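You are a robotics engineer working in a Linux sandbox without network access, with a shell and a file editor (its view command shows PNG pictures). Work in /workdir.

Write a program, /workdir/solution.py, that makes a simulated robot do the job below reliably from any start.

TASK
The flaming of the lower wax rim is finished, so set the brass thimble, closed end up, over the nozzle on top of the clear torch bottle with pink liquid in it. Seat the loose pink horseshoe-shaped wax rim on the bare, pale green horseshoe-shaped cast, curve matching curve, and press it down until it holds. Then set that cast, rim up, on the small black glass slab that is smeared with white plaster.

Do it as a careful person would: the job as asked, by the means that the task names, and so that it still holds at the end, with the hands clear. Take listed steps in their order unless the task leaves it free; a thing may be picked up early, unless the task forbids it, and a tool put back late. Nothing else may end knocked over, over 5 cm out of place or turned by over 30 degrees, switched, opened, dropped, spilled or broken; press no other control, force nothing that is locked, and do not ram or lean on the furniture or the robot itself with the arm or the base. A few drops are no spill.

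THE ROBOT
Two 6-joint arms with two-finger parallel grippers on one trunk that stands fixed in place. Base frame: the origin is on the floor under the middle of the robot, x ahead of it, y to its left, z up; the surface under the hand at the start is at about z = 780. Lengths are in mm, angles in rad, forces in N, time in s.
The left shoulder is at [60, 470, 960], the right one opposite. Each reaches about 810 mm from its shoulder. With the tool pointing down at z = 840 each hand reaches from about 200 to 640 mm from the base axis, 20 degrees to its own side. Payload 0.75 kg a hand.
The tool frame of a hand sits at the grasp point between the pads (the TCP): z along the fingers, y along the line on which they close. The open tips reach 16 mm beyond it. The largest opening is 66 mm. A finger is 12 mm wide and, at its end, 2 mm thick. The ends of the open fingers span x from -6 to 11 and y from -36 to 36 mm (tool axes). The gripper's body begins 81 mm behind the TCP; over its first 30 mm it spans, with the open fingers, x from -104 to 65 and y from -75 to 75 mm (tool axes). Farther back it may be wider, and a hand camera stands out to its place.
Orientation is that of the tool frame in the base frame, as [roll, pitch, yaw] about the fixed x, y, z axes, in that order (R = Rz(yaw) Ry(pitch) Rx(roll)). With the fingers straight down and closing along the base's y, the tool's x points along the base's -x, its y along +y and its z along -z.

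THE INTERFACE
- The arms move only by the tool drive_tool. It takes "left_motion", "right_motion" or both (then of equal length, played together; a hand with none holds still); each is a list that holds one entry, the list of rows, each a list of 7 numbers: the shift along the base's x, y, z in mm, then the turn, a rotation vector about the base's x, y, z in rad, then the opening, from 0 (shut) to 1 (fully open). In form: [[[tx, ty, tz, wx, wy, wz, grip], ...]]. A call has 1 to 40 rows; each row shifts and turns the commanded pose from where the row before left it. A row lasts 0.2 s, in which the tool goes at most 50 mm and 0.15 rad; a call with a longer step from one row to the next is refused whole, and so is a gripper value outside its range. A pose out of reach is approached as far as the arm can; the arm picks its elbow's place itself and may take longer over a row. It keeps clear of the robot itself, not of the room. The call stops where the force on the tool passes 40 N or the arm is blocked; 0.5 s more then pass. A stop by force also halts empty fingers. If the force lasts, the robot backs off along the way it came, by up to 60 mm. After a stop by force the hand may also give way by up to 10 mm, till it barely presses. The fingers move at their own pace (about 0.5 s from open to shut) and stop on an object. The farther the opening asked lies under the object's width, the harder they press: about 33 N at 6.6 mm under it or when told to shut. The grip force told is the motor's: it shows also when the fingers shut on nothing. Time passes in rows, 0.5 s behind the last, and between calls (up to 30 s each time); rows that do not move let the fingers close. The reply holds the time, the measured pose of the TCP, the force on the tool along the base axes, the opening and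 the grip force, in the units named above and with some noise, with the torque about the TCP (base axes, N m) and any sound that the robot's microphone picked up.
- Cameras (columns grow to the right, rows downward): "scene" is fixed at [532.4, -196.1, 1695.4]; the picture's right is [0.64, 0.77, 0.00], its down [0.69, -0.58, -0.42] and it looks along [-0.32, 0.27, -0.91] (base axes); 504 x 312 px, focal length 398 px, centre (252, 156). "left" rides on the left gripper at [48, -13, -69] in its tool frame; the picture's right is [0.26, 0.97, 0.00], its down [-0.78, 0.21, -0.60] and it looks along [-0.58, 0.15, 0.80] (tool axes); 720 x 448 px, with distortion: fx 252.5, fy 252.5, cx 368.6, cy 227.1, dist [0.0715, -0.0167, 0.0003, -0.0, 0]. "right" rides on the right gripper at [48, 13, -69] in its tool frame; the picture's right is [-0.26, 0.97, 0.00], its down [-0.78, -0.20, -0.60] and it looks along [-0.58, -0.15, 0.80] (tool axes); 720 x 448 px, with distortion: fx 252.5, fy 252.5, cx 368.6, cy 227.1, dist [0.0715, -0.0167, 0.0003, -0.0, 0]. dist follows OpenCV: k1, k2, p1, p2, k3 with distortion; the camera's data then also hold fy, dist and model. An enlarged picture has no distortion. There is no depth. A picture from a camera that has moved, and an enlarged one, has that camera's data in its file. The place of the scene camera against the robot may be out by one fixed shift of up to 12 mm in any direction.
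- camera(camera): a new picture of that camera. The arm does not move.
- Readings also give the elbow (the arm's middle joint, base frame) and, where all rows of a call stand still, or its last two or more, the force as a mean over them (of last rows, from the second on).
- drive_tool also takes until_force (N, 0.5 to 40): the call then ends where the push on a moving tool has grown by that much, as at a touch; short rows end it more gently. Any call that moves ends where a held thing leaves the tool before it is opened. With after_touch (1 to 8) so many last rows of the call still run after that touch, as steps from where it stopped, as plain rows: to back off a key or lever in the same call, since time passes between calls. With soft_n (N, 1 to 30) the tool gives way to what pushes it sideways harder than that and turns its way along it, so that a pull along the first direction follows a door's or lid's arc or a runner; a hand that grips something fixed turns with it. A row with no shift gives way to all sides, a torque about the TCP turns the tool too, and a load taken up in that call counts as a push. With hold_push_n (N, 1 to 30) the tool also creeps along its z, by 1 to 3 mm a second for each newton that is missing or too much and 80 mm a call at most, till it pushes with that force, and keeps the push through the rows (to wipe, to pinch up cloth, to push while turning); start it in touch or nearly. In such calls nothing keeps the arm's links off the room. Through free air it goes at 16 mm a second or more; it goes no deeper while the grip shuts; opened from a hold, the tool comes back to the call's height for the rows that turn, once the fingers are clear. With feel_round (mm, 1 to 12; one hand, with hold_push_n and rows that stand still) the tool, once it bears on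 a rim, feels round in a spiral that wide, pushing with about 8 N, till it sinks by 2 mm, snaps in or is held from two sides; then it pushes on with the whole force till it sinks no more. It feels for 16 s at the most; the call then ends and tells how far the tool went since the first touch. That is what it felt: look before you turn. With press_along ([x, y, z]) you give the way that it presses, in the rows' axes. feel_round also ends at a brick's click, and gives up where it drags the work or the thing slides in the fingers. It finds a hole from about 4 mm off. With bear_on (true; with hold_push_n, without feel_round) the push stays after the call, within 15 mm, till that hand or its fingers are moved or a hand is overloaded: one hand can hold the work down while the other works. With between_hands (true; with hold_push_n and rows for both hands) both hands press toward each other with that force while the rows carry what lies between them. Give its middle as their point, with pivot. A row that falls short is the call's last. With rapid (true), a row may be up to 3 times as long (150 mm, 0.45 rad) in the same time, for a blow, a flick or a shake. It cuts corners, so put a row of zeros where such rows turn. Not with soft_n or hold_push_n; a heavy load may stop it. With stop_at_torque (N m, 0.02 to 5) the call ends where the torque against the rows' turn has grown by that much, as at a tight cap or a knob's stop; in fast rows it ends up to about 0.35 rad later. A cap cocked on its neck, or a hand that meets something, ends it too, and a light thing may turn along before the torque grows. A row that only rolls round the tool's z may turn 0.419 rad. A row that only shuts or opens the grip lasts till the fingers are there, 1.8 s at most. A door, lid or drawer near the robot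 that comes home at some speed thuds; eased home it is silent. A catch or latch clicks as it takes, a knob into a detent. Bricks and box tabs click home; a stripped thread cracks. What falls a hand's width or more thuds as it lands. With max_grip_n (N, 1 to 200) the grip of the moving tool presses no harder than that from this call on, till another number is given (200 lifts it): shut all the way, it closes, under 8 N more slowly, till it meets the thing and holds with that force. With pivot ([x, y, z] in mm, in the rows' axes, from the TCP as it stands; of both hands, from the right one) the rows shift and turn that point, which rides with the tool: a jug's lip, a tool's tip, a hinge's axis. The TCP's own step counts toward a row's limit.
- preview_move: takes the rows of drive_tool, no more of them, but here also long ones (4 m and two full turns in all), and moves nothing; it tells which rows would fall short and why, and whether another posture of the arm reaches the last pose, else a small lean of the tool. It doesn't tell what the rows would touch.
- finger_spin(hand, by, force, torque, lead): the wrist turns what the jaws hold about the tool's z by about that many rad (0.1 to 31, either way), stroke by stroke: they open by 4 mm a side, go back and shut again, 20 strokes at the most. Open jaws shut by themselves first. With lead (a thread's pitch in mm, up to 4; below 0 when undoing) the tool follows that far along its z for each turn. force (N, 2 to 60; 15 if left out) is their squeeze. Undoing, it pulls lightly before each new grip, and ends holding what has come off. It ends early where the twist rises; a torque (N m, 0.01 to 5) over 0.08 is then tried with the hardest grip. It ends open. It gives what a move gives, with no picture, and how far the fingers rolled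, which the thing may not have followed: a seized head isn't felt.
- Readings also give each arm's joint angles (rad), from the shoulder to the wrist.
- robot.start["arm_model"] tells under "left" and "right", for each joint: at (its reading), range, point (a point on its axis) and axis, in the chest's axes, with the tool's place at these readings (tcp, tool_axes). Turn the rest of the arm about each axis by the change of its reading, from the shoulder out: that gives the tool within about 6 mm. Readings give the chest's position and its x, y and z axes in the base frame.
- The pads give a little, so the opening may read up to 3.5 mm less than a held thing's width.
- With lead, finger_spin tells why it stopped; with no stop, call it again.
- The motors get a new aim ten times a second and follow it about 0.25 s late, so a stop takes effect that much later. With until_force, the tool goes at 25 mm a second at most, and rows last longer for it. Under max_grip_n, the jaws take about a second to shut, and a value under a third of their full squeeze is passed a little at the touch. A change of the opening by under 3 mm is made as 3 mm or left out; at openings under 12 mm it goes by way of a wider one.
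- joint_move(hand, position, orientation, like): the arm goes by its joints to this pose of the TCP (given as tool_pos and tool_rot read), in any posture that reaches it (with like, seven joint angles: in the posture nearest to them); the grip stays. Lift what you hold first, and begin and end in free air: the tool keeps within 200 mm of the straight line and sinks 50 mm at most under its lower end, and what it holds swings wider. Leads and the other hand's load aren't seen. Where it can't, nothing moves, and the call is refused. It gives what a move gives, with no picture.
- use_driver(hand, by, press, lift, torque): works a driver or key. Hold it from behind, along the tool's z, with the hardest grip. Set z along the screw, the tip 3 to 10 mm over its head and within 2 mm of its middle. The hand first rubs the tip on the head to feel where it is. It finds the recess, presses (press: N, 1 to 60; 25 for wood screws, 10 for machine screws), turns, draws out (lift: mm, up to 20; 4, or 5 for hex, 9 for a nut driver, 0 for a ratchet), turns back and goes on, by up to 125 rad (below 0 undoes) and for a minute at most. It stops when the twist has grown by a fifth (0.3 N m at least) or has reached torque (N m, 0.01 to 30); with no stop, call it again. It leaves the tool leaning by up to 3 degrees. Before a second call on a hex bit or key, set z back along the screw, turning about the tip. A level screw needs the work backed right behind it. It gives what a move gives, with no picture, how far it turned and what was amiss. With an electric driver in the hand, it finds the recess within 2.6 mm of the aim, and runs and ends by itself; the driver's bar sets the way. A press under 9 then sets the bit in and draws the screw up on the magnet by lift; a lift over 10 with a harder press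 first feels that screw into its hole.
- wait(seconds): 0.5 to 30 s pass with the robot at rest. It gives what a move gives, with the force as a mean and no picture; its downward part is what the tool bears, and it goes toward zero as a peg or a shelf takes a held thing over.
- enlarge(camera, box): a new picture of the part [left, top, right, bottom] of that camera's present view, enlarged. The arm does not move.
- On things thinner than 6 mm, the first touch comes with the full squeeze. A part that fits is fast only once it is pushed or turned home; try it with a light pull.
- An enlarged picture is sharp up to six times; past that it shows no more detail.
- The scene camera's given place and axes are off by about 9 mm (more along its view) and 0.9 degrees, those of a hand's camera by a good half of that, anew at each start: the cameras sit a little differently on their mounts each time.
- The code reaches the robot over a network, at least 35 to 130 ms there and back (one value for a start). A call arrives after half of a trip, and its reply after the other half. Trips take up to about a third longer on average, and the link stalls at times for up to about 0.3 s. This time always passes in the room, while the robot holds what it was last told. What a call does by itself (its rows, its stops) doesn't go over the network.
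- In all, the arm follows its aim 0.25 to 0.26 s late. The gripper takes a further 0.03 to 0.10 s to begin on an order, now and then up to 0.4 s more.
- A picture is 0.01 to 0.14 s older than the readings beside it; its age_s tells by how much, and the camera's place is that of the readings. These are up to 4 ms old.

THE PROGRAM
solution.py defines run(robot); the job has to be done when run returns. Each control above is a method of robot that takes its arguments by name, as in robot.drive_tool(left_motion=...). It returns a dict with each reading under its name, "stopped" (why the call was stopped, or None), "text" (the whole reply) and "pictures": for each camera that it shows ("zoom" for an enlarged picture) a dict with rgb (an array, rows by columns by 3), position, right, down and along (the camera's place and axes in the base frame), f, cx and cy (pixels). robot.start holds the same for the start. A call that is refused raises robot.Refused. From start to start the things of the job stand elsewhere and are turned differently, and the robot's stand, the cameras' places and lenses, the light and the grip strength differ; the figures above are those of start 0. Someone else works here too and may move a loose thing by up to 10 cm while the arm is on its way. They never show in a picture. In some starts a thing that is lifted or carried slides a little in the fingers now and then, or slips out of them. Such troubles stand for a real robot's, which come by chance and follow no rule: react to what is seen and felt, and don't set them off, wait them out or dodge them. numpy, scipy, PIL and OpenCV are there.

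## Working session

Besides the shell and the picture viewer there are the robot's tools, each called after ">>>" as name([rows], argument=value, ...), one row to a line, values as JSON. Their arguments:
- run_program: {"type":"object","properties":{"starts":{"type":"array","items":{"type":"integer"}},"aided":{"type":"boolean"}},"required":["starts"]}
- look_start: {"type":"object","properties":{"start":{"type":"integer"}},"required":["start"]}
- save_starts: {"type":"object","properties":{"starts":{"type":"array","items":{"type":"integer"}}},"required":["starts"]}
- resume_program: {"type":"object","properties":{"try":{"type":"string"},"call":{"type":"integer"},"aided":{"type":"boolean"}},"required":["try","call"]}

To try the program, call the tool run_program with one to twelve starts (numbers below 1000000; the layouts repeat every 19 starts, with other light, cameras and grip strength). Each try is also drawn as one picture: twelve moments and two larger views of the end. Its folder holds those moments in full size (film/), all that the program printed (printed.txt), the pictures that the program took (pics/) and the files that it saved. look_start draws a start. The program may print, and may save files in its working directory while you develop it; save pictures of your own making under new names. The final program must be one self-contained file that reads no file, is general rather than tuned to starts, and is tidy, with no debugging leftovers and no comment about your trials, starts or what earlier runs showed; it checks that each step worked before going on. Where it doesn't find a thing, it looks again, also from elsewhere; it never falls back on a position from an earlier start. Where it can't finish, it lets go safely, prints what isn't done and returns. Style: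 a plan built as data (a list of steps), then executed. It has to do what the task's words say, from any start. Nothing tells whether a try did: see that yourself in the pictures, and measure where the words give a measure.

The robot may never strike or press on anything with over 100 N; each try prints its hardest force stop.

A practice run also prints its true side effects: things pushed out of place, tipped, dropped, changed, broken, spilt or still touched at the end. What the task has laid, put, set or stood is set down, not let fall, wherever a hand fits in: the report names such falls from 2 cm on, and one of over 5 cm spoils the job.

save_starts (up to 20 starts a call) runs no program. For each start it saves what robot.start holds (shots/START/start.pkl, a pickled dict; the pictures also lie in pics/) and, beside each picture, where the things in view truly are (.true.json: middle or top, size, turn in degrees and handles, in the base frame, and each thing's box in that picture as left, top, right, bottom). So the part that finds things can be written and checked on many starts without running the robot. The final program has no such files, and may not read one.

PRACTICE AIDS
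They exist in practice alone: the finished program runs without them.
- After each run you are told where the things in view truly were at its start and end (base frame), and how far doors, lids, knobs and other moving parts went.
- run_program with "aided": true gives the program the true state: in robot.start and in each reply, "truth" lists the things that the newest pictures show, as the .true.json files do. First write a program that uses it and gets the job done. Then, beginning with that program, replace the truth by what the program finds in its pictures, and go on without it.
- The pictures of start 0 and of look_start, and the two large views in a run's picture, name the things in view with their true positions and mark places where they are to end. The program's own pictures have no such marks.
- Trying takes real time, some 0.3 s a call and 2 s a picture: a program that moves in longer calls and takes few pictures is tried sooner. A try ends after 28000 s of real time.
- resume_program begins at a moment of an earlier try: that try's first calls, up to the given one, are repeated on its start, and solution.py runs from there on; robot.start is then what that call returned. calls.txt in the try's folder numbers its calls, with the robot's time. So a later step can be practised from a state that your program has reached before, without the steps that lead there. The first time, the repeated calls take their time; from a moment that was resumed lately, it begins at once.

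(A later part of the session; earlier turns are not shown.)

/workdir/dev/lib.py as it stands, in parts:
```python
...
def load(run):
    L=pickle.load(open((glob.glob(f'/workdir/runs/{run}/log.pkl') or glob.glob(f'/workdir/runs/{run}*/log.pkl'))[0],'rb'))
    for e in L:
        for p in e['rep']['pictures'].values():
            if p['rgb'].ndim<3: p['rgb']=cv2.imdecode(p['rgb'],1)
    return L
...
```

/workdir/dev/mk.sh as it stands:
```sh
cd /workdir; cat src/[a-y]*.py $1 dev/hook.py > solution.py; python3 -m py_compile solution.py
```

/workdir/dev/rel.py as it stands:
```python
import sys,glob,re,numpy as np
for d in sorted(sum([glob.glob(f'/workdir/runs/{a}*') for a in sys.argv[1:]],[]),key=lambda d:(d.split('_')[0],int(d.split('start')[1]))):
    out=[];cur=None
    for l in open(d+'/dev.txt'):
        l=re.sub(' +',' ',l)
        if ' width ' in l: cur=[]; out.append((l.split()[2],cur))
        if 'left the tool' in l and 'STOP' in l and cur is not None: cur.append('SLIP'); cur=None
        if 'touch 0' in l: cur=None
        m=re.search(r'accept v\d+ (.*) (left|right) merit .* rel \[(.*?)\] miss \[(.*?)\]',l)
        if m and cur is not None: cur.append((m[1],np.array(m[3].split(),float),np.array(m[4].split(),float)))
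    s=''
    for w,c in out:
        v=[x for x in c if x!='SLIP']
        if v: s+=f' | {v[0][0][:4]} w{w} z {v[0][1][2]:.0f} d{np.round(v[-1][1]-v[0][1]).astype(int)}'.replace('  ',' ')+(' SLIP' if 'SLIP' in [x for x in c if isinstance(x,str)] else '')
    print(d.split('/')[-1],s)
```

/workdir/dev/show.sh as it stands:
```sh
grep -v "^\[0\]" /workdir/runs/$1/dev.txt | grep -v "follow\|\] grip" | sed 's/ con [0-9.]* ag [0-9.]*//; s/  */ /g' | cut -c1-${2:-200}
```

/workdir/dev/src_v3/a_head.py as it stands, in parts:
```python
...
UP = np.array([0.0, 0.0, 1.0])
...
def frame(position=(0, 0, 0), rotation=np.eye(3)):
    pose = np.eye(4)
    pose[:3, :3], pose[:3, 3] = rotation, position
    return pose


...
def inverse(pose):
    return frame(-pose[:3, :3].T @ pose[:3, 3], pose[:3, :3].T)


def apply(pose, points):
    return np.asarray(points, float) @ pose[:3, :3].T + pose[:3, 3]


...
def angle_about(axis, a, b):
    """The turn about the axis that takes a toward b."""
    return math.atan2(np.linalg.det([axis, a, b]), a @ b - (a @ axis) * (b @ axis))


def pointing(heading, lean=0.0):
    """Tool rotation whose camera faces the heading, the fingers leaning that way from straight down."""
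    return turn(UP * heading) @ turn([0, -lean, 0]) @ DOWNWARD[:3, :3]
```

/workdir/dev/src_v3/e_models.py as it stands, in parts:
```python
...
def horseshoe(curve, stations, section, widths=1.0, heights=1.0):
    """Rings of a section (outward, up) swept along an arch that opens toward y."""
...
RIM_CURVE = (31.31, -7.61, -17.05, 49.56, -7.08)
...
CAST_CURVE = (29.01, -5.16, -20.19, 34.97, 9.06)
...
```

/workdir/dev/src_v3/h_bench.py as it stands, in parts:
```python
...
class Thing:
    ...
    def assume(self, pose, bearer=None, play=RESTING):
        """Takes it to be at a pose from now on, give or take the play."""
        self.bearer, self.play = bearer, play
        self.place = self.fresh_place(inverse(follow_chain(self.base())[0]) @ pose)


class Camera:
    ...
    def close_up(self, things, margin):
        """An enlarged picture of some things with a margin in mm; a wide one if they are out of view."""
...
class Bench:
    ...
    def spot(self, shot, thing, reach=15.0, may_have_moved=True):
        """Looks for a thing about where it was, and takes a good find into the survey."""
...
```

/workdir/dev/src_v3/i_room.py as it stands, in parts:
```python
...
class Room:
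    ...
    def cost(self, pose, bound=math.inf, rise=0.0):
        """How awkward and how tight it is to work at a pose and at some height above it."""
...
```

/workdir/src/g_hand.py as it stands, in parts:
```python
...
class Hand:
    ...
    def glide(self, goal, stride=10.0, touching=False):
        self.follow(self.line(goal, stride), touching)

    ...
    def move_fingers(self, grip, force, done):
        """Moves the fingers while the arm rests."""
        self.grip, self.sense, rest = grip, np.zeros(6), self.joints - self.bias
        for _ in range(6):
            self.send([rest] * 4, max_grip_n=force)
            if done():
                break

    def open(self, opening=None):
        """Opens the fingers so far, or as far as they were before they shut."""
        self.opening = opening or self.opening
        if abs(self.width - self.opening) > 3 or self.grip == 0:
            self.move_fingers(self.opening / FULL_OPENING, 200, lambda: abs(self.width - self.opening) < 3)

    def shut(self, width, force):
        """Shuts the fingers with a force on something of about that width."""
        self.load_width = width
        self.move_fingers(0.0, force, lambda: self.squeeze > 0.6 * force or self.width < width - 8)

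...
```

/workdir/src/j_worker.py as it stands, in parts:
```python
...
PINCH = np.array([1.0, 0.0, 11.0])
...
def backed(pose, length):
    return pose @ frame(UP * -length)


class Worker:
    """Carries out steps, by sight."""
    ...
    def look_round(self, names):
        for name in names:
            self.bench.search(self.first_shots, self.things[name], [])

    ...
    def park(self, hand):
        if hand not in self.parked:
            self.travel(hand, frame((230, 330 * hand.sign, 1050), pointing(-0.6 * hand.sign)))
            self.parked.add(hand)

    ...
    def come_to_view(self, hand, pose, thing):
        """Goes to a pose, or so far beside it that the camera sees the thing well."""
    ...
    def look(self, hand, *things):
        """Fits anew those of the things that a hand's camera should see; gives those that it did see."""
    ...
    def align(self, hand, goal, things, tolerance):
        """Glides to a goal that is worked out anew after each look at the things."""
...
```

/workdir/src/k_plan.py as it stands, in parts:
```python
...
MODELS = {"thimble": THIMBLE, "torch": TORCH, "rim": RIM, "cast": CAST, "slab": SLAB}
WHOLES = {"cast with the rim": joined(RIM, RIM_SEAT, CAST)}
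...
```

>>> run_program(starts=[0,2,5,16,17,18,19,20,21,22,23,24], aided=true)

```text
start 0: the program ran to its end; ended at 300 s after 186 calls; force stops 0; side effects: none; picture: runs/020_start0/film.png
truly, at the start (base frame, mm): tall snuffing thimble middle [325.0, -228.0, 797.0], turned -35.0 degrees; torch head middle [473.0, -75.0, 916.0], turned 21.0 degrees; lower jaw cast middle [295.0, 145.0, 791.0], turned -15.0 degrees; mixing slab middle [476.0, 79.0, 782.0], turned 144.0 degrees; lower wax rim middle [344.0, 20.0, 790.0], turned -90.0 degrees; alcohol torch middle [473.0, -75.0, 843.0], turned 21.0 degrees; plaster lump middle [434.0, 79.0, 789.0], turned 147.0 degrees; hot rim plate middle [570.0, -134.0, 789.0], turned -87.0 degrees
truly, at the end (base frame, mm): tall snuffing thimble middle [473.0, -77.0, 926.0], turned -153.0 degrees; torch head middle [473.0, -75.0, 916.0], turned 21.0 degrees; lower jaw cast middle [289.0, 171.0, 791.0], turned -10.0 degrees; mixing slab middle [476.0, 79.0, 782.0], turned 144.0 degrees; lower wax rim middle [288.0, 166.0, 804.0], turned -11.0 degrees; plaster lump middle [434.0, 79.0, 789.0], turned 147.0 degrees; sponge middle [555.0, -350.0, 796.0]; alcohol torch middle [473.0, -75.0, 843.0], turned 21.0 degrees
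truly, parts that move: curing box door turns from 0 (shut) to 115 (open) degrees: 0 at the start, 0 to 0 on the way, 0 at the end; start button slides from 0 (shut) to 3 (open) mm: -0 at the start, -0 to -0 on the way, -0 at the end; tooth box lid turns from 0 (shut) to 170 (open) degrees: -0 at the start, -0 to -0 on the way, -0 at the end; tooth box lid turns from 0 (shut) to 170 (open) degrees: -0 at the start, -0 to -0 on the way, -0 at the end; tooth box lid turns from 0 (shut) to 170 (open) degrees: -0 at the start, -0 to -0 on the way, -0 at the end; tooth box lid turns from 0 (shut) to 170 (open) degrees: -0 at the start, -0 to -0 on the way, -0 at the end; pliers handle turns from 0 (shut) to -22 (open) degrees: 0 at the start, 0 to 0 on the way, 0 at the end; kitchen scale tare button slides from 0 (shut) to 2 (open) mm: -0 at the start, -0 to -0 on the way, -0 at the end
stopped in row 13 (left hand): the held thing left the tool; the commanded pose is now the measured one
stopped in row 3 (left hand): the held thing left the tool; the commanded pose is now the measured one
the cast with the rim is nowhere to be seen
the cast with the rim is nowhere to be seen
the cast with the rim is nowhere to be seen
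Not done: set the cast on the slab

start 2: the program ran to its end; ended at 150 s after 134 calls; force stops 0; side effects: none; picture: runs/020_start2/film.png
truly, at the start (base frame, mm): tall snuffing thimble middle [437.0, 7.0, 797.0], turned 104.0 degrees; torch head middle [351.0, -140.0, 916.0], turned 95.0 degrees; lower jaw cast middle [334.0, 252.0, 791.0], turned 36.0 degrees; mixing slab middle [468.0, 109.0, 782.0], turned 80.0 degrees; alcohol torch middle [351.0, -140.0, 843.0], turned 95.0 degrees; lower wax rim middle [344.0, 20.0, 790.0], turned -90.0 degrees; plaster lump middle [449.0, 147.0, 789.0], turned 83.0 degrees; hot rim plate middle [570.0, -134.0, 789.0], turned -87.0 degrees; wax stick middle [679.0, 243.0, 785.0], turned -117.0 degrees; wax spatula middle [684.0, 280.0, 790.0], turned -130.0 degrees; wax stick middle [694.0, 239.0, 786.0], turned -120.0 degrees
truly, at the end (base frame, mm): tall snuffing thimble middle [350.0, -140.0, 926.0], turned 139.0 degrees; torch head middle [351.0, -140.0, 916.0], turned 95.0 degrees; lower jaw cast middle [475.0, 83.0, 796.0], turned 35.0 degrees; mixing slab middle [468.0, 109.0, 782.0], turned 80.0 degrees; alcohol torch middle [351.0, -140.0, 843.0], turned 95.0 degrees; plaster lump middle [449.0, 147.0, 789.0], turned 83.0 degrees; sponge middle [555.0, -350.0, 796.0]; lower wax rim middle [478.0, 79.0, 809.0], turned 36.0 degrees
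truly, parts that move: tooth box lid turns from 0 (shut) to 170 (open) degrees: -0 at the start, -0 to -0 on the way, -0 at the end; tooth box lid turns from 0 (shut) to 170 (open) degrees: -0 at the start, -0 to -0 on the way, -0 at the end; tooth box lid turns from 0 (shut) to 170 (open) degrees: -0 at the start, -0 to -0 on the way, -0 at the end; tooth box lid turns from 0 (shut) to 170 (open) degrees: -0 at the start, -0 to -0 on the way, -0 at the end; dial turns from 0 (shut) to 355 (open) degrees: 0 at the start, 0 to 0 on the way, 0 at the end; curing box door turns from 0 (shut) to 115 (open) degrees: 0 at the start, 0 to 0 on the way, 0 at the end; tooth box lid turns from 0 (shut) to 170 (open) degrees: -0 at the start, -0 to -0 on the way, -0 at the end; pliers handle turns from 0 (shut) to -22 (open) degrees: 0 at the start, 0 to 0 on the way, 0 at the end
the thimble is not where it was
stopped in row 5 (left hand): the held thing left the tool; the commanded pose is now the measured one

start 5: the program ran to its end; ended at 119 s after 87 calls; force stops 0; side effects: none; picture: runs/020_start5/film.png
truly, at the start (base frame, mm): tall snuffing thimble middle [251.0, -69.0, 797.0], turned -23.0 degrees; torch head middle [466.0, -72.0, 916.0], turned -44.0 degrees; lower jaw cast middle [287.0, 270.0, 791.0], turned -82.0 degrees; mixing slab middle [474.0, 124.0, 782.0], turned 29.0 degrees; lower wax rim middle [344.0, 70.0, 790.0], turned -90.0 degrees; alcohol torch middle [466.0, -72.0, 843.0], turned -44.0 degrees; plaster lump middle [491.0, 163.0, 789.0], turned 32.0 degrees; hot rim plate middle [570.0, -84.0, 789.0], turned -87.0 degrees; sponge middle [555.0, -300.0, 796.0]
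truly, at the end (base frame, mm): tall snuffing thimble middle [465.0, -72.0, 926.0], turned -130.0 degrees; torch head middle [466.0, -72.0, 916.0], turned -44.0 degrees; lower jaw cast middle [452.0, 110.0, 796.0], turned -135.0 degrees; mixing slab middle [474.0, 124.0, 782.0], turned 30.0 degrees; lower wax rim middle [448.0, 114.0, 809.0], turned -136.0 degrees; plaster lump middle [491.0, 163.0, 789.0], turned 33.0 degrees; alcohol torch middle [466.0, -72.0, 843.0], turned -44.0 degrees; sponge middle [555.0, -300.0, 796.0]
truly, parts that move: curing box door turns from 0 (shut) to 115 (open) degrees: 0 at the start, 0 to 0 on the way, 0 at the end; start button slides from 0 (shut) to 3 (open) mm: -0 at the start, -0 to -0 on the way, -0 at the end; tooth box lid turns from 0 (shut) to 170 (open) degrees: -0 at the start, -0 to -0 on the way, -0 at the end; tooth box lid turns from 0 (shut) to 170 (open) degrees: -0 at the start, -0 to -0 on the way, -0 at the end; tooth box lid turns from 0 (shut) to 170 (open) degrees: -0 at the start, -0 to -0 on the way, -0 at the end; pliers handle turns from 0 (shut) to -22 (open) degrees: 0 at the start, 0 to 0 on the way, 0 at the end

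start 16: the program ran to its end; ended at 265 s after 168 calls; force stops 0; side effects: none; picture: runs/020_start16/film.png
truly, at the start (base frame, mm): tall snuffing thimble middle [451.0, -207.0, 797.0], turned -119.0 degrees; torch head middle [480.0, -110.0, 916.0], turned 72.0 degrees; lower jaw cast middle [285.0, 114.0, 791.0], turned -67.0 degrees; mixing slab middle [498.0, 76.0, 782.0], turned 24.0 degrees; alcohol torch middle [480.0, -110.0, 843.0], turned 72.0 degrees; lower wax rim middle [344.0, -30.0, 790.0], turned -90.0 degrees; plaster lump middle [519.0, 113.0, 789.0], turned 27.0 degrees; hot rim plate middle [570.0, -184.0, 789.0], turned -87.0 degrees; sponge middle [555.0, -400.0, 796.0]
truly, at the end (base frame, mm): tall snuffing thimble middle [479.0, -109.0, 926.0], turned 166.0 degrees; torch head middle [480.0, -110.0, 916.0], turned 72.0 degrees; lower jaw cast middle [309.0, 127.0, 791.0], turned -56.0 degrees; mixing slab middle [498.0, 76.0, 782.0], turned 24.0 degrees; lower wax rim middle [304.0, 124.0, 804.0], turned -56.0 degrees; alcohol torch middle [480.0, -110.0, 843.0], turned 72.0 degrees; sponge middle [555.0, -400.0, 796.0]; plaster lump middle [519.0, 113.0, 789.0], turned 27.0 degrees
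truly, parts that move: curing box door turns from 0 (shut) to 115 (open) degrees: 0 at the start, 0 to 0 on the way, 0 at the end; kitchen scale tare button slides from 0 (shut) to 2 (open) mm: -0 at the start, -0 to -0 on the way, -0 at the end; tooth box lid turns from 0 (shut) to 170 (open) degrees: -0 at the start, -0 to -0 on the way, -0 at the end; dial turns from 0 (shut) to 355 (open) degrees: 0 at the start, 0 to 0 on the way, 0 at the end; tooth box lid turns from 0 (shut) to 170 (open) degrees: -0 at the start, -0 to -0 on the way, -0 at the end; tooth box lid turns from 0 (shut) to 170 (open) degrees: -0 at the start, -0 to -0 on the way, -0 at the end; pliers handle turns from 0 (shut) to -22 (open) degrees: 0 at the start, 0 to 0 on the way, 0 at the end; start button slides from 0 (shut) to 3 (open) mm: -0 at the start, -0 to -0 on the way, -0 at the end
stopped in row 8 (left hand): the held thing left the tool; the commanded pose is now the measured one
the cast with the rim is nowhere to be seen
the cast with the rim is nowhere to be seen
the cast with the rim is nowhere to be seen
Not done: set the cast on the slab

start 17: the program ran to its end; ended at 110 s after 87 calls; force stops 0; side effects: none; picture: runs/020_start17/film.png
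truly, at the start (base frame, mm): tall snuffing thimble middle [267.0, -206.0, 797.0], turned -113.0 degrees; torch head middle [467.0, -126.0, 916.0], turned -41.0 degrees; lower jaw cast middle [326.0, 81.0, 791.0], turned -128.0 degrees; mixing slab middle [508.0, 73.0, 782.0], turned 105.0 degrees; lower wax rim middle [344.0, -30.0, 790.0], turned -90.0 degrees; alcohol torch middle [467.0, -126.0, 843.0], turned -41.0 degrees; plaster lump middle [475.0, 99.0, 789.0], turned 108.0 degrees; hot rim plate middle [570.0, -184.0, 789.0], turned -87.0 degrees
truly, at the end (base frame, mm): tall snuffing thimble middle [466.0, -127.0, 926.0], turned 139.0 degrees; torch head middle [467.0, -126.0, 916.0], turned -41.0 degrees; lower jaw cast middle [520.0, 56.0, 796.0], turned -163.0 degrees; mixing slab middle [508.0, 73.0, 782.0], turned 105.0 degrees; alcohol torch middle [467.0, -126.0, 843.0], turned -41.0 degrees; sponge middle [555.0, -400.0, 796.0]; plaster lump middle [475.0, 99.0, 789.0], turned 108.0 degrees
truly, parts that move: curing box door turns from 0 (shut) to 115 (open) degrees: 0 at the start, 0 to 0 on the way, 0 at the end; tooth box lid turns from 0 (shut) to 170 (open) degrees: -0 at the start, -0 to -0 on the way, -0 at the end; tooth box lid turns from 0 (shut) to 170 (open) degrees: -0 at the start, -0 to -0 on the way, -0 at the end; tooth box lid turns from 0 (shut) to 170 (open) degrees: -0 at the start, -0 to -0 on the way, -0 at the end; tooth box lid turns from 0 (shut) to 170 (open) degrees: -0 at the start, -0 to -0 on the way, -0 at the end; pliers handle turns from 0 (shut) to -22 (open) degrees: 0 at the start, 0 to 0 on the way, 0 at the end; tooth box lid turns from 0 (shut) to 170 (open) degrees: -0 at the start, -0 to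 -0 on the way, -0 at the end

start 18: the program ran to its end; ended at 139 s after 106 calls; force stops 0; side effects: none; picture: runs/020_start18/film.png
truly, at the start (base frame, mm): tall snuffing thimble middle [254.0, 46.0, 797.0], turned 32.0 degrees; torch head middle [447.0, -186.0, 916.0], turned 89.0 degrees; lower jaw cast middle [284.0, 136.0, 791.0], turned 18.0 degrees; mixing slab middle [461.0, 71.0, 782.0], turned 1.0 degrees; lower wax rim middle [344.0, 20.0, 790.0], turned -90.0 degrees; alcohol torch middle [447.0, -186.0, 843.0], turned 89.0 degrees; plaster lump middle [495.0, 96.0, 789.0], turned 4.0 degrees; hot rim plate middle [570.0, -134.0, 789.0], turned -87.0 degrees
truly, at the end (base frame, mm): tall snuffing thimble middle [445.0, -186.0, 926.0], turned -60.0 degrees; torch head middle [447.0, -186.0, 916.0], turned 88.0 degrees; lower jaw cast middle [446.0, 54.0, 796.0], turned 60.0 degrees; mixing slab middle [461.0, 71.0, 782.0], turned 1.0 degrees; alcohol torch middle [447.0, -186.0, 843.0], turned 88.0 degrees; sponge middle [555.0, -350.0, 796.0]; lower wax rim middle [451.0, 52.0, 809.0], turned 61.0 degrees; plaster lump middle [495.0, 96.0, 789.0], turned 4.0 degrees
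truly, parts that move: curing box door turns from 0 (shut) to 115 (open) degrees: 0 at the start, 0 to 0 on the way, 0 at the end; start button slides from 0 (shut) to 3 (open) mm: -0 at the start, -0 to -0 on the way, -0 at the end; tooth box lid turns from 0 (shut) to 170 (open) degrees: -0 at the start, -0 to -0 on the way, -0 at the end; tooth box lid turns from 0 (shut) to 170 (open) degrees: -0 at the start, -0 to -0 on the way, -0 at the end; tooth box lid turns from 0 (shut) to 170 (open) degrees: -0 at the start, -0 to -0 on the way, -0 at the end
the right hand has lost its hold

start 19: the program ran to its end; ended at 131 s after 103 calls; force stops 0; side effects: none; picture: runs/020_start19/film.png
truly, at the start (base frame, mm): tall snuffing thimble middle [325.0, -228.0, 797.0], turned -35.0 degrees; torch head middle [473.0, -75.0, 916.0], turned 21.0 degrees; lower jaw cast middle [295.0, 145.0, 791.0], turned -15.0 degrees; mixing slab middle [476.0, 79.0, 782.0], turned 144.0 degrees; lower wax rim middle [344.0, 20.0, 790.0], turned -90.0 degrees; plaster lump middle [434.0, 79.0, 789.0], turned 147.0 degrees; alcohol torch middle [473.0, -75.0, 843.0], turned 21.0 degrees; hot rim plate middle [570.0, -134.0, 789.0], turned -87.0 degrees; sponge middle [555.0, -350.0, 796.0]
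truly, at the end (base frame, mm): tall snuffing thimble middle [474.0, -77.0, 926.0], turned -136.0 degrees; torch head middle [473.0, -75.0, 916.0], turned 21.0 degrees; lower jaw cast middle [504.0, 74.0, 796.0], turned 69.0 degrees; mixing slab middle [476.0, 79.0, 782.0], turned 144.0 degrees; plaster lump middle [434.0, 79.0, 789.0], turned 147.0 degrees; alcohol torch middle [473.0, -75.0, 843.0], turned 21.0 degrees; sponge middle [555.0, -350.0, 796.0]
truly, parts that move: curing box door turns from 0 (shut) to 115 (open) degrees: 0 at the start, 0 to 0 on the way, 0 at the end; start button slides from 0 (shut) to 3 (open) mm: -0 at the start, -0 to -0 on the way, -0 at the end; dial turns from 0 (shut) to 355 (open) degrees: 0 at the start, 0 to 0 on the way, 0 at the end; tooth box lid turns from 0 (shut) to 170 (open) degrees: -0 at the start, -0 to -0 on the way, -0 at the end; tooth box lid turns from 0 (shut) to 170 (open) degrees: -0 at the start, -0 to -0 on the way, -0 at the end; tooth box lid turns from 0 (shut) to 170 (open) degrees: -0 at the start, -0 to -0 on the way, -0 at the end; tooth box lid turns from 0 (shut) to 170 (open) degrees: -0 at the start, -0 to -0 on the way, -0 at the end; pliers handle turns from 0 (shut) to -22 (open) degrees: 0 at the start, 0 to 0 on the way, 0 at the end
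the thimble is not where it was

start 20: the program ran to its end; ended at 116 s after 87 calls; force stops 0; side effects: none; picture: runs/020_start20/film.png
truly, at the start (base frame, mm): tall snuffing thimble middle [406.0, -63.0, 797.0], turned 179.0 degrees; torch head middle [523.0, 46.0, 916.0], turned 26.0 degrees; lower jaw cast middle [321.0, 214.0, 791.0], turned 102.0 degrees; mixing slab middle [527.0, 168.0, 782.0], turned -154.0 degrees; lower wax rim middle [394.0, 70.0, 790.0], turned -90.0 degrees; plaster lump middle [507.0, 130.0, 789.0], turned -151.0 degrees; alcohol torch middle [523.0, 46.0, 843.0], turned 26.0 degrees; hot rim plate middle [620.0, -84.0, 789.0], turned -87.0 degrees
truly, at the end (base frame, mm): tall snuffing thimble middle [523.0, 46.0, 926.0], turned 130.0 degrees; torch head middle [523.0, 46.0, 916.0], turned 26.0 degrees; lower jaw cast middle [554.0, 177.0, 796.0], turned 56.0 degrees; mixing slab middle [527.0, 168.0, 782.0], turned -154.0 degrees; plaster lump middle [507.0, 130.0, 789.0], turned -151.0 degrees; lower wax rim middle [559.0, 175.0, 809.0], turned 57.0 degrees
truly, parts that move: top drawer slides from 0 (shut) to 320 (open) mm: 0 at the start, 0 to 0 on the way, 0 at the end; tooth box lid turns from 0 (shut) to 170 (open) degrees: -0 at the start, -0 to -0 on the way, -0 at the end; tooth box lid turns from 0 (shut) to 170 (open) degrees: -0 at the start, -0 to -0 on the way, -0 at the end; tooth box lid turns from 0 (shut) to 170 (open) degrees: -0 at the start, -0 to -0 on the way, -0 at the end; tooth box lid turns from 0 (shut) to 170 (open) degrees: -0 at the start, -0 to -0 on the way, -0 at the end; tooth box lid turns from 0 (shut) to 170 (open) degrees: -0 at the start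, -0 to -0 on the way, -0 at the end; pliers handle turns from 0 (shut) to -22 (open) degrees: 0 at the start, 0 to 0 on the way, 0 at the end
the thimble is not where it was

start 21: the program ran to its end; ended at 134 s after 114 calls; force stops 0; side effects: none; picture: runs/020_start21/film.png
truly, at the start (base frame, mm): tall snuffing thimble middle [437.0, 7.0, 797.0], turned 104.0 degrees; torch head middle [351.0, -140.0, 916.0], turned 95.0 degrees; lower jaw cast middle [334.0, 252.0, 791.0], turned 36.0 degrees; mixing slab middle [468.0, 109.0, 782.0], turned 80.0 degrees; alcohol torch middle [351.0, -140.0, 843.0], turned 95.0 degrees; lower wax rim middle [344.0, 20.0, 790.0], turned -90.0 degrees; plaster lump middle [449.0, 147.0, 789.0], turned 83.0 degrees; hot rim plate middle [570.0, -134.0, 789.0], turned -87.0 degrees; wax stick middle [679.0, 243.0, 785.0], turned -117.0 degrees; wax spatula middle [684.0, 280.0, 790.0], turned -130.0 degrees; wax stick middle [694.0, 239.0, 786.0], turned -120.0 degrees
truly, at the end (base frame, mm): tall snuffing thimble middle [351.0, -140.0, 926.0], turned 46.0 degrees; torch head middle [351.0, -140.0, 916.0], turned 95.0 degrees; lower jaw cast middle [473.0, 83.0, 796.0], turned 35.0 degrees; mixing slab middle [468.0, 109.0, 782.0], turned 80.0 degrees; alcohol torch middle [351.0, -140.0, 843.0], turned 95.0 degrees; plaster lump middle [449.0, 147.0, 789.0], turned 83.0 degrees; sponge middle [555.0, -350.0, 796.0]; lower wax rim middle [476.0, 79.0, 809.0], turned 35.0 degrees
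truly, parts that move: tooth box lid turns from 0 (shut) to 170 (open) degrees: -0 at the start, -0 to -0 on the way, -0 at the end; tooth box lid turns from 0 (shut) to 170 (open) degrees: -0 at the start, -0 to -0 on the way, -0 at the end; tooth box lid turns from 0 (shut) to 170 (open) degrees: -0 at the start, -0 to -0 on the way, -0 at the end; curing box door turns from 0 (shut) to 115 (open) degrees: 0 at the start, 0 to 0 on the way, 0 at the end; tooth box lid turns from 0 (shut) to 170 (open) degrees: -0 at the start, -0 to -0 on the way, -0 at the end; pliers handle turns from 0 (shut) to -22 (open) degrees: 0 at the start, 0 to 0 on the way, 0 at the end
stopped in row 3 (left hand): the held thing left the tool; the commanded pose is now the measured one

start 22: the program ran to its end; ended at 113 s after 85 calls; force stops 0; side effects: none; picture: runs/020_start22/film.png
truly, at the start (base frame, mm): tall snuffing thimble middle [314.0, -157.0, 797.0], turned -54.0 degrees; torch head middle [441.0, -11.0, 916.0], turned 86.0 degrees; lower jaw cast middle [347.0, 173.0, 791.0], turned -15.0 degrees; mixing slab middle [490.0, 117.0, 782.0], turned -38.0 degrees; alcohol torch middle [441.0, -11.0, 843.0], turned 86.0 degrees; lower wax rim middle [344.0, 20.0, 790.0], turned -90.0 degrees; plaster lump middle [532.0, 115.0, 789.0], turned -35.0 degrees; hot rim plate middle [570.0, -134.0, 789.0], turned -87.0 degrees
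truly, at the end (base frame, mm): tall snuffing thimble middle [443.0, -12.0, 926.0], turned 39.0 degrees; torch head middle [441.0, -11.0, 916.0], turned 86.0 degrees; lower jaw cast middle [467.0, 123.0, 796.0], turned 52.0 degrees; mixing slab middle [490.0, 117.0, 782.0], turned -38.0 degrees; lower wax rim middle [471.0, 120.0, 809.0], turned 51.0 degrees; sponge middle [555.0, -350.0, 796.0]; alcohol torch middle [441.0, -11.0, 843.0], turned 86.0 degrees
truly, parts that move: dial turns from 0 (shut) to 355 (open) degrees: 0 at the start, 0 to 0 on the way, 0 at the end; tooth box lid turns from 0 (shut) to 170 (open) degrees: -0 at the start, -0 to -0 on the way, -0 at the end; tooth box lid turns from 0 (shut) to 170 (open) degrees: -0 at the start, -0 to -0 on the way, -0 at the end; tooth box lid turns from 0 (shut) to 170 (open) degrees: -0 at the start, -0 to -0 on the way, -0 at the end; pliers handle turns from 0 (shut) to -22 (open) degrees: 0 at the start, 0 to 0 on the way, 0 at the end

start 23: the program ran to its end; ended at 123 s after 83 calls; force stops 0; side effects: none; picture: runs/020_start23/film.png
truly, at the start (base frame, mm): tall snuffing thimble middle [381.0, -140.0, 797.0], turned 137.0 degrees; torch head middle [442.0, -58.0, 916.0], turned 113.0 degrees; lower jaw cast middle [359.0, 186.0, 791.0], turned -112.0 degrees; mixing slab middle [509.0, 83.0, 782.0], turned 101.0 degrees; alcohol torch middle [442.0, -58.0, 843.0], turned 113.0 degrees; lower wax rim middle [344.0, 20.0, 790.0], turned -90.0 degrees; plaster lump middle [478.0, 112.0, 789.0], turned 104.0 degrees; hot rim plate middle [570.0, -134.0, 789.0], turned -87.0 degrees
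truly, at the end (base frame, mm): tall snuffing thimble middle [441.0, -59.0, 926.0], turned 95.0 degrees; torch head middle [442.0, -58.0, 916.0], turned 113.0 degrees; lower jaw cast middle [522.0, 64.0, 796.0], turned 41.0 degrees; mixing slab middle [509.0, 83.0, 782.0], turned 101.0 degrees; alcohol torch middle [442.0, -58.0, 843.0], turned 113.0 degrees; sponge middle [555.0, -350.0, 796.0]; plaster lump middle [478.0, 112.0, 789.0], turned 104.0 degrees
truly, parts that move: curing box door turns from 0 (shut) to 115 (open) degrees: 0 at the start, 0 to 0 on the way, 0 at the end; start button slides from 0 (shut) to 3 (open) mm: -0 at the start, -0 to -0 on the way, -0 at the end; tooth box lid turns from 0 (shut) to 170 (open) degrees: -0 at the start, -0 to -0 on the way, -0 at the end; tooth box lid turns from 0 (shut) to 170 (open) degrees: -0 at the start, -0 to -0 on the way, -0 at the end; tooth box lid turns from 0 (shut) to 170 (open) degrees: -0 at the start, -0 to -0 on the way, -0 at the end; tooth box lid turns from 0 (shut) to 170 (open) degrees: -0 at the start, -0 to -0 on the way, -0 at the end; pliers handle turns from 0 (shut) to -22 (open) degrees: 0 at the start, 0 to 0 on the way, 0 at the end; tooth box lid turns from 0 (shut) to 170 (open) degrees: -0 at the start, -0 to -0 on the way, -0 at the end

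start 24: the program ran to its end; ended at 109 s after 86 calls; force stops 0; side effects: none; picture: runs/020_start24/film.png
truly, at the start (base frame, mm): tall snuffing thimble middle [251.0, -69.0, 797.0], turned -23.0 degrees; torch head middle [466.0, -72.0, 916.0], turned -44.0 degrees; lower jaw cast middle [287.0, 270.0, 791.0], turned -82.0 degrees; mixing slab middle [474.0, 124.0, 782.0], turned 29.0 degrees; alcohol torch middle [466.0, -72.0, 843.0], turned -44.0 degrees; lower wax rim middle [344.0, 70.0, 790.0], turned -90.0 degrees; plaster lump middle [492.0, 163.0, 789.0], turned 32.0 degrees; hot rim plate middle [570.0, -84.0, 789.0], turned -87.0 degrees; sponge middle [555.0, -300.0, 796.0]
truly, at the end (base frame, mm): tall snuffing thimble middle [464.0, -73.0, 926.0], turned -121.0 degrees; torch head middle [466.0, -72.0, 916.0], turned -44.0 degrees; lower jaw cast middle [451.0, 110.0, 796.0], turned -135.0 degrees; mixing slab middle [474.0, 124.0, 782.0], turned 29.0 degrees; lower wax rim middle [447.0, 114.0, 809.0], turned -136.0 degrees; plaster lump middle [492.0, 163.0, 789.0], turned 32.0 degrees; alcohol torch middle [466.0, -72.0, 843.0], turned -44.0 degrees; sponge middle [555.0, -300.0, 796.0]
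truly, parts that move: top drawer slides from 0 (shut) to 320 (open) mm: 0 at the start, 0 to 0 on the way, 0 at the end; curing box door turns from 0 (shut) to 115 (open) degrees: 0 at the start, 0 to 0 on the way, 0 at the end; start button slides from 0 (shut) to 3 (open) mm: -0 at the start, -0 to -0 on the way, -0 at the end; tooth box lid turns from 0 (shut) to 170 (open) degrees: -0 at the start, -0 to -0 on the way, -0 at the end; pliers handle turns from 0 (shut) to -22 (open) degrees: 0 at the start, 0 to 0 on the way, 0 at the end; tooth box lid turns from 0 (shut) to 170 (open) degrees: -0 at the start, -0 to -0 on the way, -0 at the end; tooth box lid turns from 0 (shut) to 170 (open) degrees: -0 at the start, -0 to -0 on the way, -0 at the end
```

```bash
cd /workdir; python3 dev/sum.py 020 | cut -c1-500; python3 dev/rel.py 020 | cut -c1-300
```

```text
020_start0 [5]v014 slab merit 0.58; [18]v020 thimble sur 5; [46] STOP stopped in row 13 (left hand): the held thing left the tool; the commanded pose is now the measured ; [46] T: stopped in row 13 (left hand): the held thing left the tool; the commanded pose is now the measured on; [52]v041 rej rim right 0.00; [52]v042 rim merit 0.60; [71] SNAP; [73]v055 rim sur 5; [76]v057 rim sur 7; [76]v058 cast sur 9; [93] STOP stopped in row 3 (left hand): the held thing left the tool; the commanded pose i
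020_start2 [3]v009 rim merit 0.55; [10]v017 rej thimble right 0.00; [10] T: the thimble is not where it was; [15]v018 rej thimble scene 0.52; [20]v019 rej thimble left 0.29; [21]v020 rej thimble scene 0.40; [62] STOP stopped in row 5 (left hand): the held thing left the tool; the commanded pose is now the measured o; [62] T: stopped in row 5 (left hand): the held thing left the tool; the commanded pose is now the measured one; [68]v046 rej rim right 0.00; [68]v047 rej rim scene 0.51; [88] SNAP; 
020_start5 [44]v037 cast sur 5; [52] SNAP; [56]v046 rim sur 12
020_start16 [4]v012 cast merit 0.67; [29]v031 torch merit 0.67; [53] SNAP; [75] STOP stopped in row 8 (left hand): the held thing left the tool; the commanded pose is now the measured o; [75] T: stopped in row 8 (left hand): the held thing left the tool; the commanded pose is now the measured one; [107] T: the cast with the rim is nowhere to be seen; [137] T: the cast with the rim is nowhere to be seen; [167] T: the cast with the rim is nowhere to be seen
020_start17 [50] SNAP
020_start18 [2]v006 torch merit 0.60; [20] T: the right hand has lost its hold; [26]v022 rej thimble left 0.00; [26]v023 rej thimble scene 0.50; [51]v038 rim sur 6; [61]v042 rim sur 21; [67] SNAP; [68]v048 rim sur 14; [71]v051 cast sur 7; [100]v070 cast with the rim sur 6
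020_start19 [8]v016 rej thimble right 0.00; [8] T: the thimble is not where it was; [12]v018 rej thimble left 0.00; [12]v019 rej thimble scene 0.00; [24]v024 thimble sur 5; [59] SNAP; [63]v051 rim sur 24; [63]v052 cast sur 7
020_start20 [8]v016 rej thimble left 0.00; [8] T: the thimble is not where it was; [13]v018 rej thimble right 0.00; [13]v019 rej thimble scene 0.35; [51] SNAP
020_start21 [20]v021 thimble sur 11; [42] STOP stopped in row 3 (left hand): the held thing left the tool; the commanded pose is now the measured o; [42] T: stopped in row 3 (left hand): the held thing left the tool; the commanded pose is now the measured one; [48]v037 rej rim right 0.03; [48]v038 rim merit 0.63; [60]v043 rim sur 14; [69] SNAP; [71]v053 rim sur 8; [106]v077 rej thimble scene 0.97; [111]v080 rej thimble left 0.00
020_start22 [49] SNAP; [50]v044 rim sur 9; [53]v046 rim sur 15; [53]v047 cast sur 8; [79]v062 cast with the rim sur 6
020_start23 [3]v009 rim merit 0.67; [18]v020 thimble sur 11; [47] SNAP; [51]v042 rim sur 36
020_start24 [2]v006 torch merit 0.63; [3]v009 rim merit 0.66; [49] SNAP
020_start0  | thim w28.80 z 30 d[1 0 1] | rim w47.50 z 28 d[0 0 0] SLIP | rim w48.70 z 26 d[0 0 0]
020_start2  | thim w29.00 z 24 d[0 0 0] | rim w48.10 z 27 d[0 0 0] SLIP | rim w48.70 z 25 d[ 0 0 -1] | cast w50.40 z 39 d[0 0 0]
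020_start5  | thim w28.40 z 28 d[-1 0 1] | rim w47.20 z 27 d[0 0 0] | cast w46.60 z 39 d[0 0 0]
020_start16  | thim w28.80 z 26 d[0 0 0] | rim w47.20 z 26 d[0 0 0] | cast w48.10 z 39 d[0 0 0] SLIP
020_start17  | thim w28.70 z 29 d[ 0 0 -1] | rim w47.00 z 26 d[0 0 0] | cast w46.70 z 38 d[0 0 0]
020_start18  | thim w28.80 z 28 d[0 0 0] | rim w50.10 z 28 d[3 1 2] | cast w51.00 z 38 d[0 0 0]
020_start19  | thim w28.50 z 26 d[0 0 1] | rim w46.80 z 27 d[0 0 0] | cast w50.40 z 37 d[0 0 0]
020_start20  | thim w28.90 z 25 d[0 0 0] | rim w48.30 z 27 d[0 0 0] | cast w49.60 z 38 d[0 0 0]
020_start21  | thim w28.60 z 29 d[1 0 2] | rim w48.20 z 27 d[2 0 0] | cast w51.00 z 38 d[1 0 0]
020_start22  | thim w29.00 z 26 d[0 0 0] | rim w47.00 z 25 d[0 0 0] | cast w51.20 z 38 d[0 0 0]
020_start23  | thim w28.60 z 26 d[0 0 4] | rim w46.60 z 27 d[0 0 0] | cast w48.80 z 35 d[0 0 0]
020_start24  | thim w28.70 z 25 d[-1 0 1] | rim w46.90 z 25 d[0 0 0] | cast w47.90 z 39 d[0 0 0]
```

```bash
cd /workdir; bash dev/show.sh 020_start16 200 | grep -n "" | sed -n '78,125p'
```

```text
78:[51] align [-0.2 -0.3 0.3 0.1 -0.1 -0.1]
79:[52] touch 0 [0.2 0.8 1.1] [-0.2, -3.0, 5.4]
80:[53] TEXT ['heard: snap']
81:[53] touch 3 [ 0.5 0.4 -0.3] [0.4, -2.6, 9.3]
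82:[54] accept v046 rim left merit 1.00 len 266 sur 1.08 at [290.3 108.9 803. ] yaw -66.9 tilt 0.2 rel [ 2.4 0.2 25.4] miss [-0.2 1. -0.7 1.3 0.1 0.8] TRUE [281.0, 111.0, 804.0] -67.0 0
83:[54] accept v047 cast left merit 1.00 len 156 sur 0.92 at [292.8 109.7 790.5] yaw -67.2 tilt 0.0 TRUE [285.0, 114.0, 791.0] -67.0 0
84:[54] rel [-0.3 0.2 -0.4 -0.2 -0.1 0.3]
85:[55] press 5 [-0.1 0.2 -0.2] [2.3, -4.8, 10.9] 47.00 10.00
86:[57] accept v048 rim left merit 1.00 len 268 sur 2.58 at [290.7 109.4 802.8] yaw -66.9 tilt 0.2 rel [ 2.3 0.2 25.4] miss [-0.2 1. -0.6 1.3 0.1 0.8] TRUE [281.0, 112.0, 804.0] -67.0 0
87:[57] accept v049 cast left merit 1.00 len 160 sur 1.45 at [293. 109.7 790.5] yaw -67.3 tilt 0.1 TRUE [286.0, 114.0, 791.0] -67.0 0
88:[57] rel [-0.4 0.3 -0.6 -0.1 -0.2 0.3]
89:[59] accept v050 rim left merit 1.00 len 269 sur 2.43 at [292.1 108.1 819.6] yaw -66.9 tilt 0.5 rel [ 2.3 0.2 25.3] miss [-0.2 1.1 -0.6 1.3 0.1 0.9] TRUE [282.0, 111.0, 821.0] -67.0 1
90:[59] accept v051 cast left merit 1.00 len 161 sur 0.57 at [295. 108.6 807.2] yaw -67.2 tilt 0.5 rel [ 0.5 2.9 -12.5] miss [-0. 0.1 -0.1 0.1 0. -0. ] TRUE [287.0, 113.0, 808.0] -67.0 1
91:[60] touch 0 [-0. 1.5 0.1] [0.8, -2.3, 6.4]
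92:[61] touch 3 [ 0.2 1.4 -0. ] [-0.1, -0.5, 11.7]
93:[64] accept v052 cast left merit 1.00 len 232 sur 0.31 at [293.4 111.6 790.5] yaw -67.3 tilt 0.0 TRUE [285.0, 115.0, 791.0] -67.0 0
94:[64] accept v053 rim left merit 1.00 len 407 sur 0.35 at [290.4 110.8 803.4] yaw -67.5 tilt 0.7 rel [-0.4 -3.1 13.1] miss [ 0.1 -0.2 0.7 -0.6 -0.6 -0.6] TRUE [281.0, 113.0, 804.0] -67.0 0
95:[64] rel [-0.4 -3.1 13.1 -0.4 -0.6 -0.2]
96:[64] grasp 0.19 ('left', 66.0, array([ 10.4, 4.4, -55.9]))
97:[64] view cast with the rim [0. 0. 0.] 890.66 962.44
98:[64] route left 0 21.32 42.36 58.43
99:[66] accept v054 cast with the rim left merit 0.98 len 716 sur 0.63 at [293.5 111.8 790.5] yaw -67.4 tilt 0.1 TRUE [285.0, 115.0, 791.0] -67.0 0
100:[68] accept v055 cast with the rim left merit 0.99 len 699 sur 0.68 at [293.5 111.7 790.5] yaw -67.4 tilt 0.1 TRUE [285.0, 115.0, 791.0] -67.0 0
101:[68] align [-0.3 -2.5 -0.1 0.1 0. -0.1]
102:[70] accept v056 cast with the rim left merit 0.98 len 678 sur 0.92 at [293.4 111.8 790.5] yaw -67.3 tilt 0.1 TRUE [285.0, 115.0, 791.0] -67.0 0
103:[70] align [ 0.2 -1.5 -0.6 0.2 0.2 -0.1]
104:[72] width 48.10 8.30
105:[74] accept v057 cast with the rim left merit 0.99 len 480 sur 0.50 at [291.9 112.2 816.6] yaw -66.1 tilt 0.5 rel [ 3.8 -0.4 38.6] miss [ 0.2 -0.2 -0.1 0.1 -0.5 1.3] TRUE [284.0, 116.0, 817.0] -66.0 0
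106:[74] view slab [ -0. -30. 0.] 634.81 755.20
107:[74] route left 869.68 2.00 12.99 19.08
108:[75] STOP stopped in row 8 (left hand): the held thing left the tool; the commanded pose is now the measured one [310.3 99.9 867.4]
109:[75] TROUBLE stopped in row 8 (left hand): the held thing left the tool; the commanded pose is now the measured one
110:[80] candidate cast with the rim scene 0.01 0.26 [550.8 106.2]
111:[80] candidate cast with the rim scene 0.01 0.28 [567.8 430.6]
112:[80] candidate cast with the rim scene 0.01 0.32 [520.7 74.9]
113:[84] candidate cast with the rim scene 0.01 0.28 [550.8 106.2]
114:[84] candidate cast with the rim left 0.01 0.22 [575.9 -85.2]
115:[84] candidate cast with the rim scene 0.01 0.28 [567.8 430.6]
116:[84] route left 0 75.00 100.00 100.00
117:[87] candidate cast with the rim left 0.04 0.42 [ 566.9 -123.4]
118:[87] candidate cast with the rim left 0.02 0.35 [ 548.3 -422.2]
119:[87] candidate cast with the rim scene 0.01 0.31 [569.2 432. ]
120:[87] route left 0 75.00 100.00 100.00
121:[88] route right 0 75.00 100.00 100.00
122:[91] candidate cast with the rim right 0.03 0.38 [588.5 389.9]
123:[91] candidate cast with the rim right 0.02 0.31 [589.2 332.6]
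124:[91] candidate cast with the rim scene 0.01 0.27 [550.8 106.2]
125:[91] route right 0 75.00 100.00 100.00
```

```bash
cd /workdir; bash dev/show.sh 020_start18 200 | sed -n '20,52p'; python3 - <<'E'
import pickle
L=pickle.load(open(f'/workdir/runs/020_start18/log.pkl','rb'))
for c in range(14,23):
    r=L[c]['rep']; print(c,L[c]['f'],r.get('clock'),r.get('right_tool_pos'),r.get('right_grip_width'),r.get('right_finger_force'),r.get('stopped'),[ (t['centre'],t.get('tilt')) for t in r.get('truth',[]) if 'thimble' in t['name']])
E
```

```text
[5] grasp 0.73 ('right', 66.0, array([ 0.1, -0. , -57. ]))
[5] view thimble [0. 0. 0.] 198.47 211.29
[5] route left 0 36.17 59.31 100.00
[6] route right 0 23.33 100.00 48.33
[9] accept v016 thimble right merit 1.00 len 189 sur 1.86 at [258.3 45.8 797. ] yaw 1.5 tilt 0.1 TRUE [254.0, 46.0, 797.0] 32.0 0
[11] accept v017 thimble right merit 1.00 len 194 sur 1.11 at [258.4 46.2 797. ] yaw 1.6 tilt 0.1 TRUE [254.0, 46.0, 797.0] 32.0 0
[11] align [ 4.2 -2.6 -2.2 0.7 0.9 -0.4]
[13] accept v018 thimble right merit 1.00 len 195 sur 0.79 at [258.6 46.5 797.1] yaw 0.7 tilt 0.1 TRUE [254.0, 46.0, 797.0] 32.0 0
[13] align [ 1.8 -0.5 -2.6 0.1 0.2 1. ]
[15] accept v019 thimble right merit 1.00 len 201 sur 0.92 at [258.9 46.8 797.1] yaw 0.6 tilt 0.1 TRUE [254.0, 46.0, 797.0] 32.0 0
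[15] align [ 3. -1. 0.4 0. 0.1 -0.1]
[17] accept v020 thimble right merit 1.00 len 200 sur 0.81 at [259. 47.1 797.1] yaw 0.1 tilt 0.1 TRUE [254.0, 46.0, 797.0] 32.0 0
[17] align [ 1.4 -1.2 -0.9 0.2 0.4 0.4]
[19] width 28.50 14.20
[20] TROUBLE the right hand has lost its hold
[25] candidate thimble right 0.48 0.90 [258.6 42.5]
[26] accept v021 thimble right merit 1.00 len 190 sur 0.12 at [259.5 42.7 797.5] yaw 2.5 tilt 0.1 TRUE [254.0, 41.0, 797.0] 31.0 0
[26] reject v022 thimble left merit 0.00 len 0
[26] reject v023 thimble scene merit 0.50 len 189
[26] grasp 0.66 ('right', 66.0, array([ -7.5, 11.8, -55.3]))
[26] view thimble [0. 0. 0.] 193.21 213.32
[26] route right 0 18.22 43.53 49.74
[28] accept v024 thimble right merit 0.99 len 187 sur 1.20 at [259.5 42.4 797.2] yaw 3.8 tilt 0.4 TRUE [254.0, 41.0, 797.0] 31.0 0
[30] accept v025 thimble right merit 1.00 len 188 sur 0.54 at [259.6 42.5 797.2] yaw 4.5 tilt 0.4 TRUE [254.0, 41.0, 797.0] 31.0 0
[30] align [ 1. -1. 2.3 -0.5 0. -0.8]
[32] accept v026 thimble right merit 0.99 len 190 sur 0.48 at [259.5 42.4 797.1] yaw 5.3 tilt 0.3 TRUE [254.0, 41.0, 797.0] 31.0 0
[32] align [ 0.3 -0.5 -0.6 -0.3 -0.3 -0.7]
[34] width 28.80 13.60
[36] accept v027 thimble right merit 1.00 len 118 sur 0.19 at [258.9 41.5 820.2] yaw 4.6 tilt 0.3 rel [ 6.3 0.1 27.8] miss [-0.1 -0.1 -0.2 0.1 0.1 0.1] TRUE [253.0, 40.0, 820.0] 31.0 0
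[36] view torch [0. 0. 0.] 1040.38 1041.38
[36] route right 1006.68 2.00 16.47 22.71
[38] accept v028 thimble right merit 0.98 len 119 sur 1.14 at [ 451.7 -184.9 979.5] yaw -77.0 tilt 1.4 rel [ 6.1 0.1 27.8] miss [-0.2 0.1 -0.2 0.7 0.4 0.1] TRUE [450.0, -182.0, 980.0] -58.0 1
[38] accept v029 torch right merit 0.96 len 917 sur 2.62 at [ 445.4 -187.7 842.8] yaw -3.9 tilt 0.2 TRUE [447.0, -186.0, 843.0] 89.0 0
14 drive_tool 30.1 [248.4, 51.8, 811.8] 66.0 0.0 None [([254.0, 46.0, 797.0], 0)]
15 enlarge None None None None None [([254.0, 46.0, 797.0], 0)]
16 drive_tool 31.1 [250.0, 52.6, 810.7] 66.0 0.0 None [([254.0, 46.0, 797.0], 0)]
17 enlarge None None None None None [([254.0, 46.0, 797.0], 0)]
18 drive_tool 32.6 [250.5, 52.9, 811.0] 36.0 0.0 None [([254.0, 46.0, 797.0], 0)]
19 drive_tool 34.0 [250.4, 52.8, 811.0] 28.5 14.2 None [([254.0, 45.0, 797.0], 0)]
20 drive_tool 35.2 [250.4, 51.5, 830.7] 28.8 0.5 None [([254.0, 44.0, 817.0], 0)]
21 drive_tool 36.6 [250.2, 51.8, 831.9] 66.0 0.1 None [([254.0, 41.0, 797.0], 0)]
22 drive_tool 38.1 [250.9, 52.5, 875.5] 66.0 0.0 None [([254.0, 41.0, 797.0], 0)]
```

```bash
cd /workdir; cat > dev/probe.py <<'E'


# dev only: measures the widths of the rim and the cast at several places and depths
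def run(robot):
    w = Worker(robot, {**MODELS, **WHOLES}); w.look_round(MODELS)
    hand = w.hands[0]
    def probes(name, holds, depths, opening):
        thing = w.things[name]
        for label, point, headings in holds:
            room = w.room(hand, [thing], opening)
            grasp_of = lambda z, h: frame(np.r_[point[:2], z + 5.4], pointing(h, 0.0)) @ frame(-PINCH)
            heading = min(headings, key=lambda h: room.cost(thing.pose @ grasp_of(10, h)))
            hand.open(opening)
            w.come_to_view(hand, backed(thing.pose @ grasp_of(10, heading), 60.0), thing); w.look(hand, thing)
            w.align(hand, lambda: backed(thing.pose @ grasp_of(10, heading), 30.0), [thing], 2.0)
            for z in depths:
                w.align(hand, lambda: thing.pose @ grasp_of(z, heading), [thing], 1.2)
                hand.shut(20, 9); hand.move_fingers(0.0, 9, lambda: True); width = hand.width
                thing.assume(thing.pose); w.look.__func__; w.bench.spot(w.cameras[hand].close_up([thing], 16.0), thing)
                tip = apply(inverse(thing.pose) @ hand.pose, (3.0, 0, 16.4))
                print(name, label, z, 'width', width, hand.squeeze, 'tip', tip.round(1))
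                hand.open(); thing.assume(thing.pose); w.look(hand, thing)
            hand.glide(backed(hand.pose, 45.0))
    sides = (math.pi / 2, -math.pi / 2)
    def wall(curve, s):
        m, o = horseshoe(curve, (s,), [(0, 0), (1, 0)])[0]
        return (f's{s}', m, [angle_about(UP, np.eye(3)[0], o - m) + side for side in sides])
    probes('rim', [(f'y{y}', np.array([0, y, 0.0]), sides) for y in (0, 10, 19)], (17, 14, 11, 8, 5, 2.5), 66.0)
    probes('rim', [wall(RIM_CURVE, 0.7)], (17, 14, 11, 8, 5, 2.5), 32.0)
    probes('cast', [wall(CAST_CURVE, 0.85)], (15, 11, 7, 3), 38.0)
    w.park(hand)
E
bash dev/mk.sh dev/probe.py
```

```text
(no output)
```

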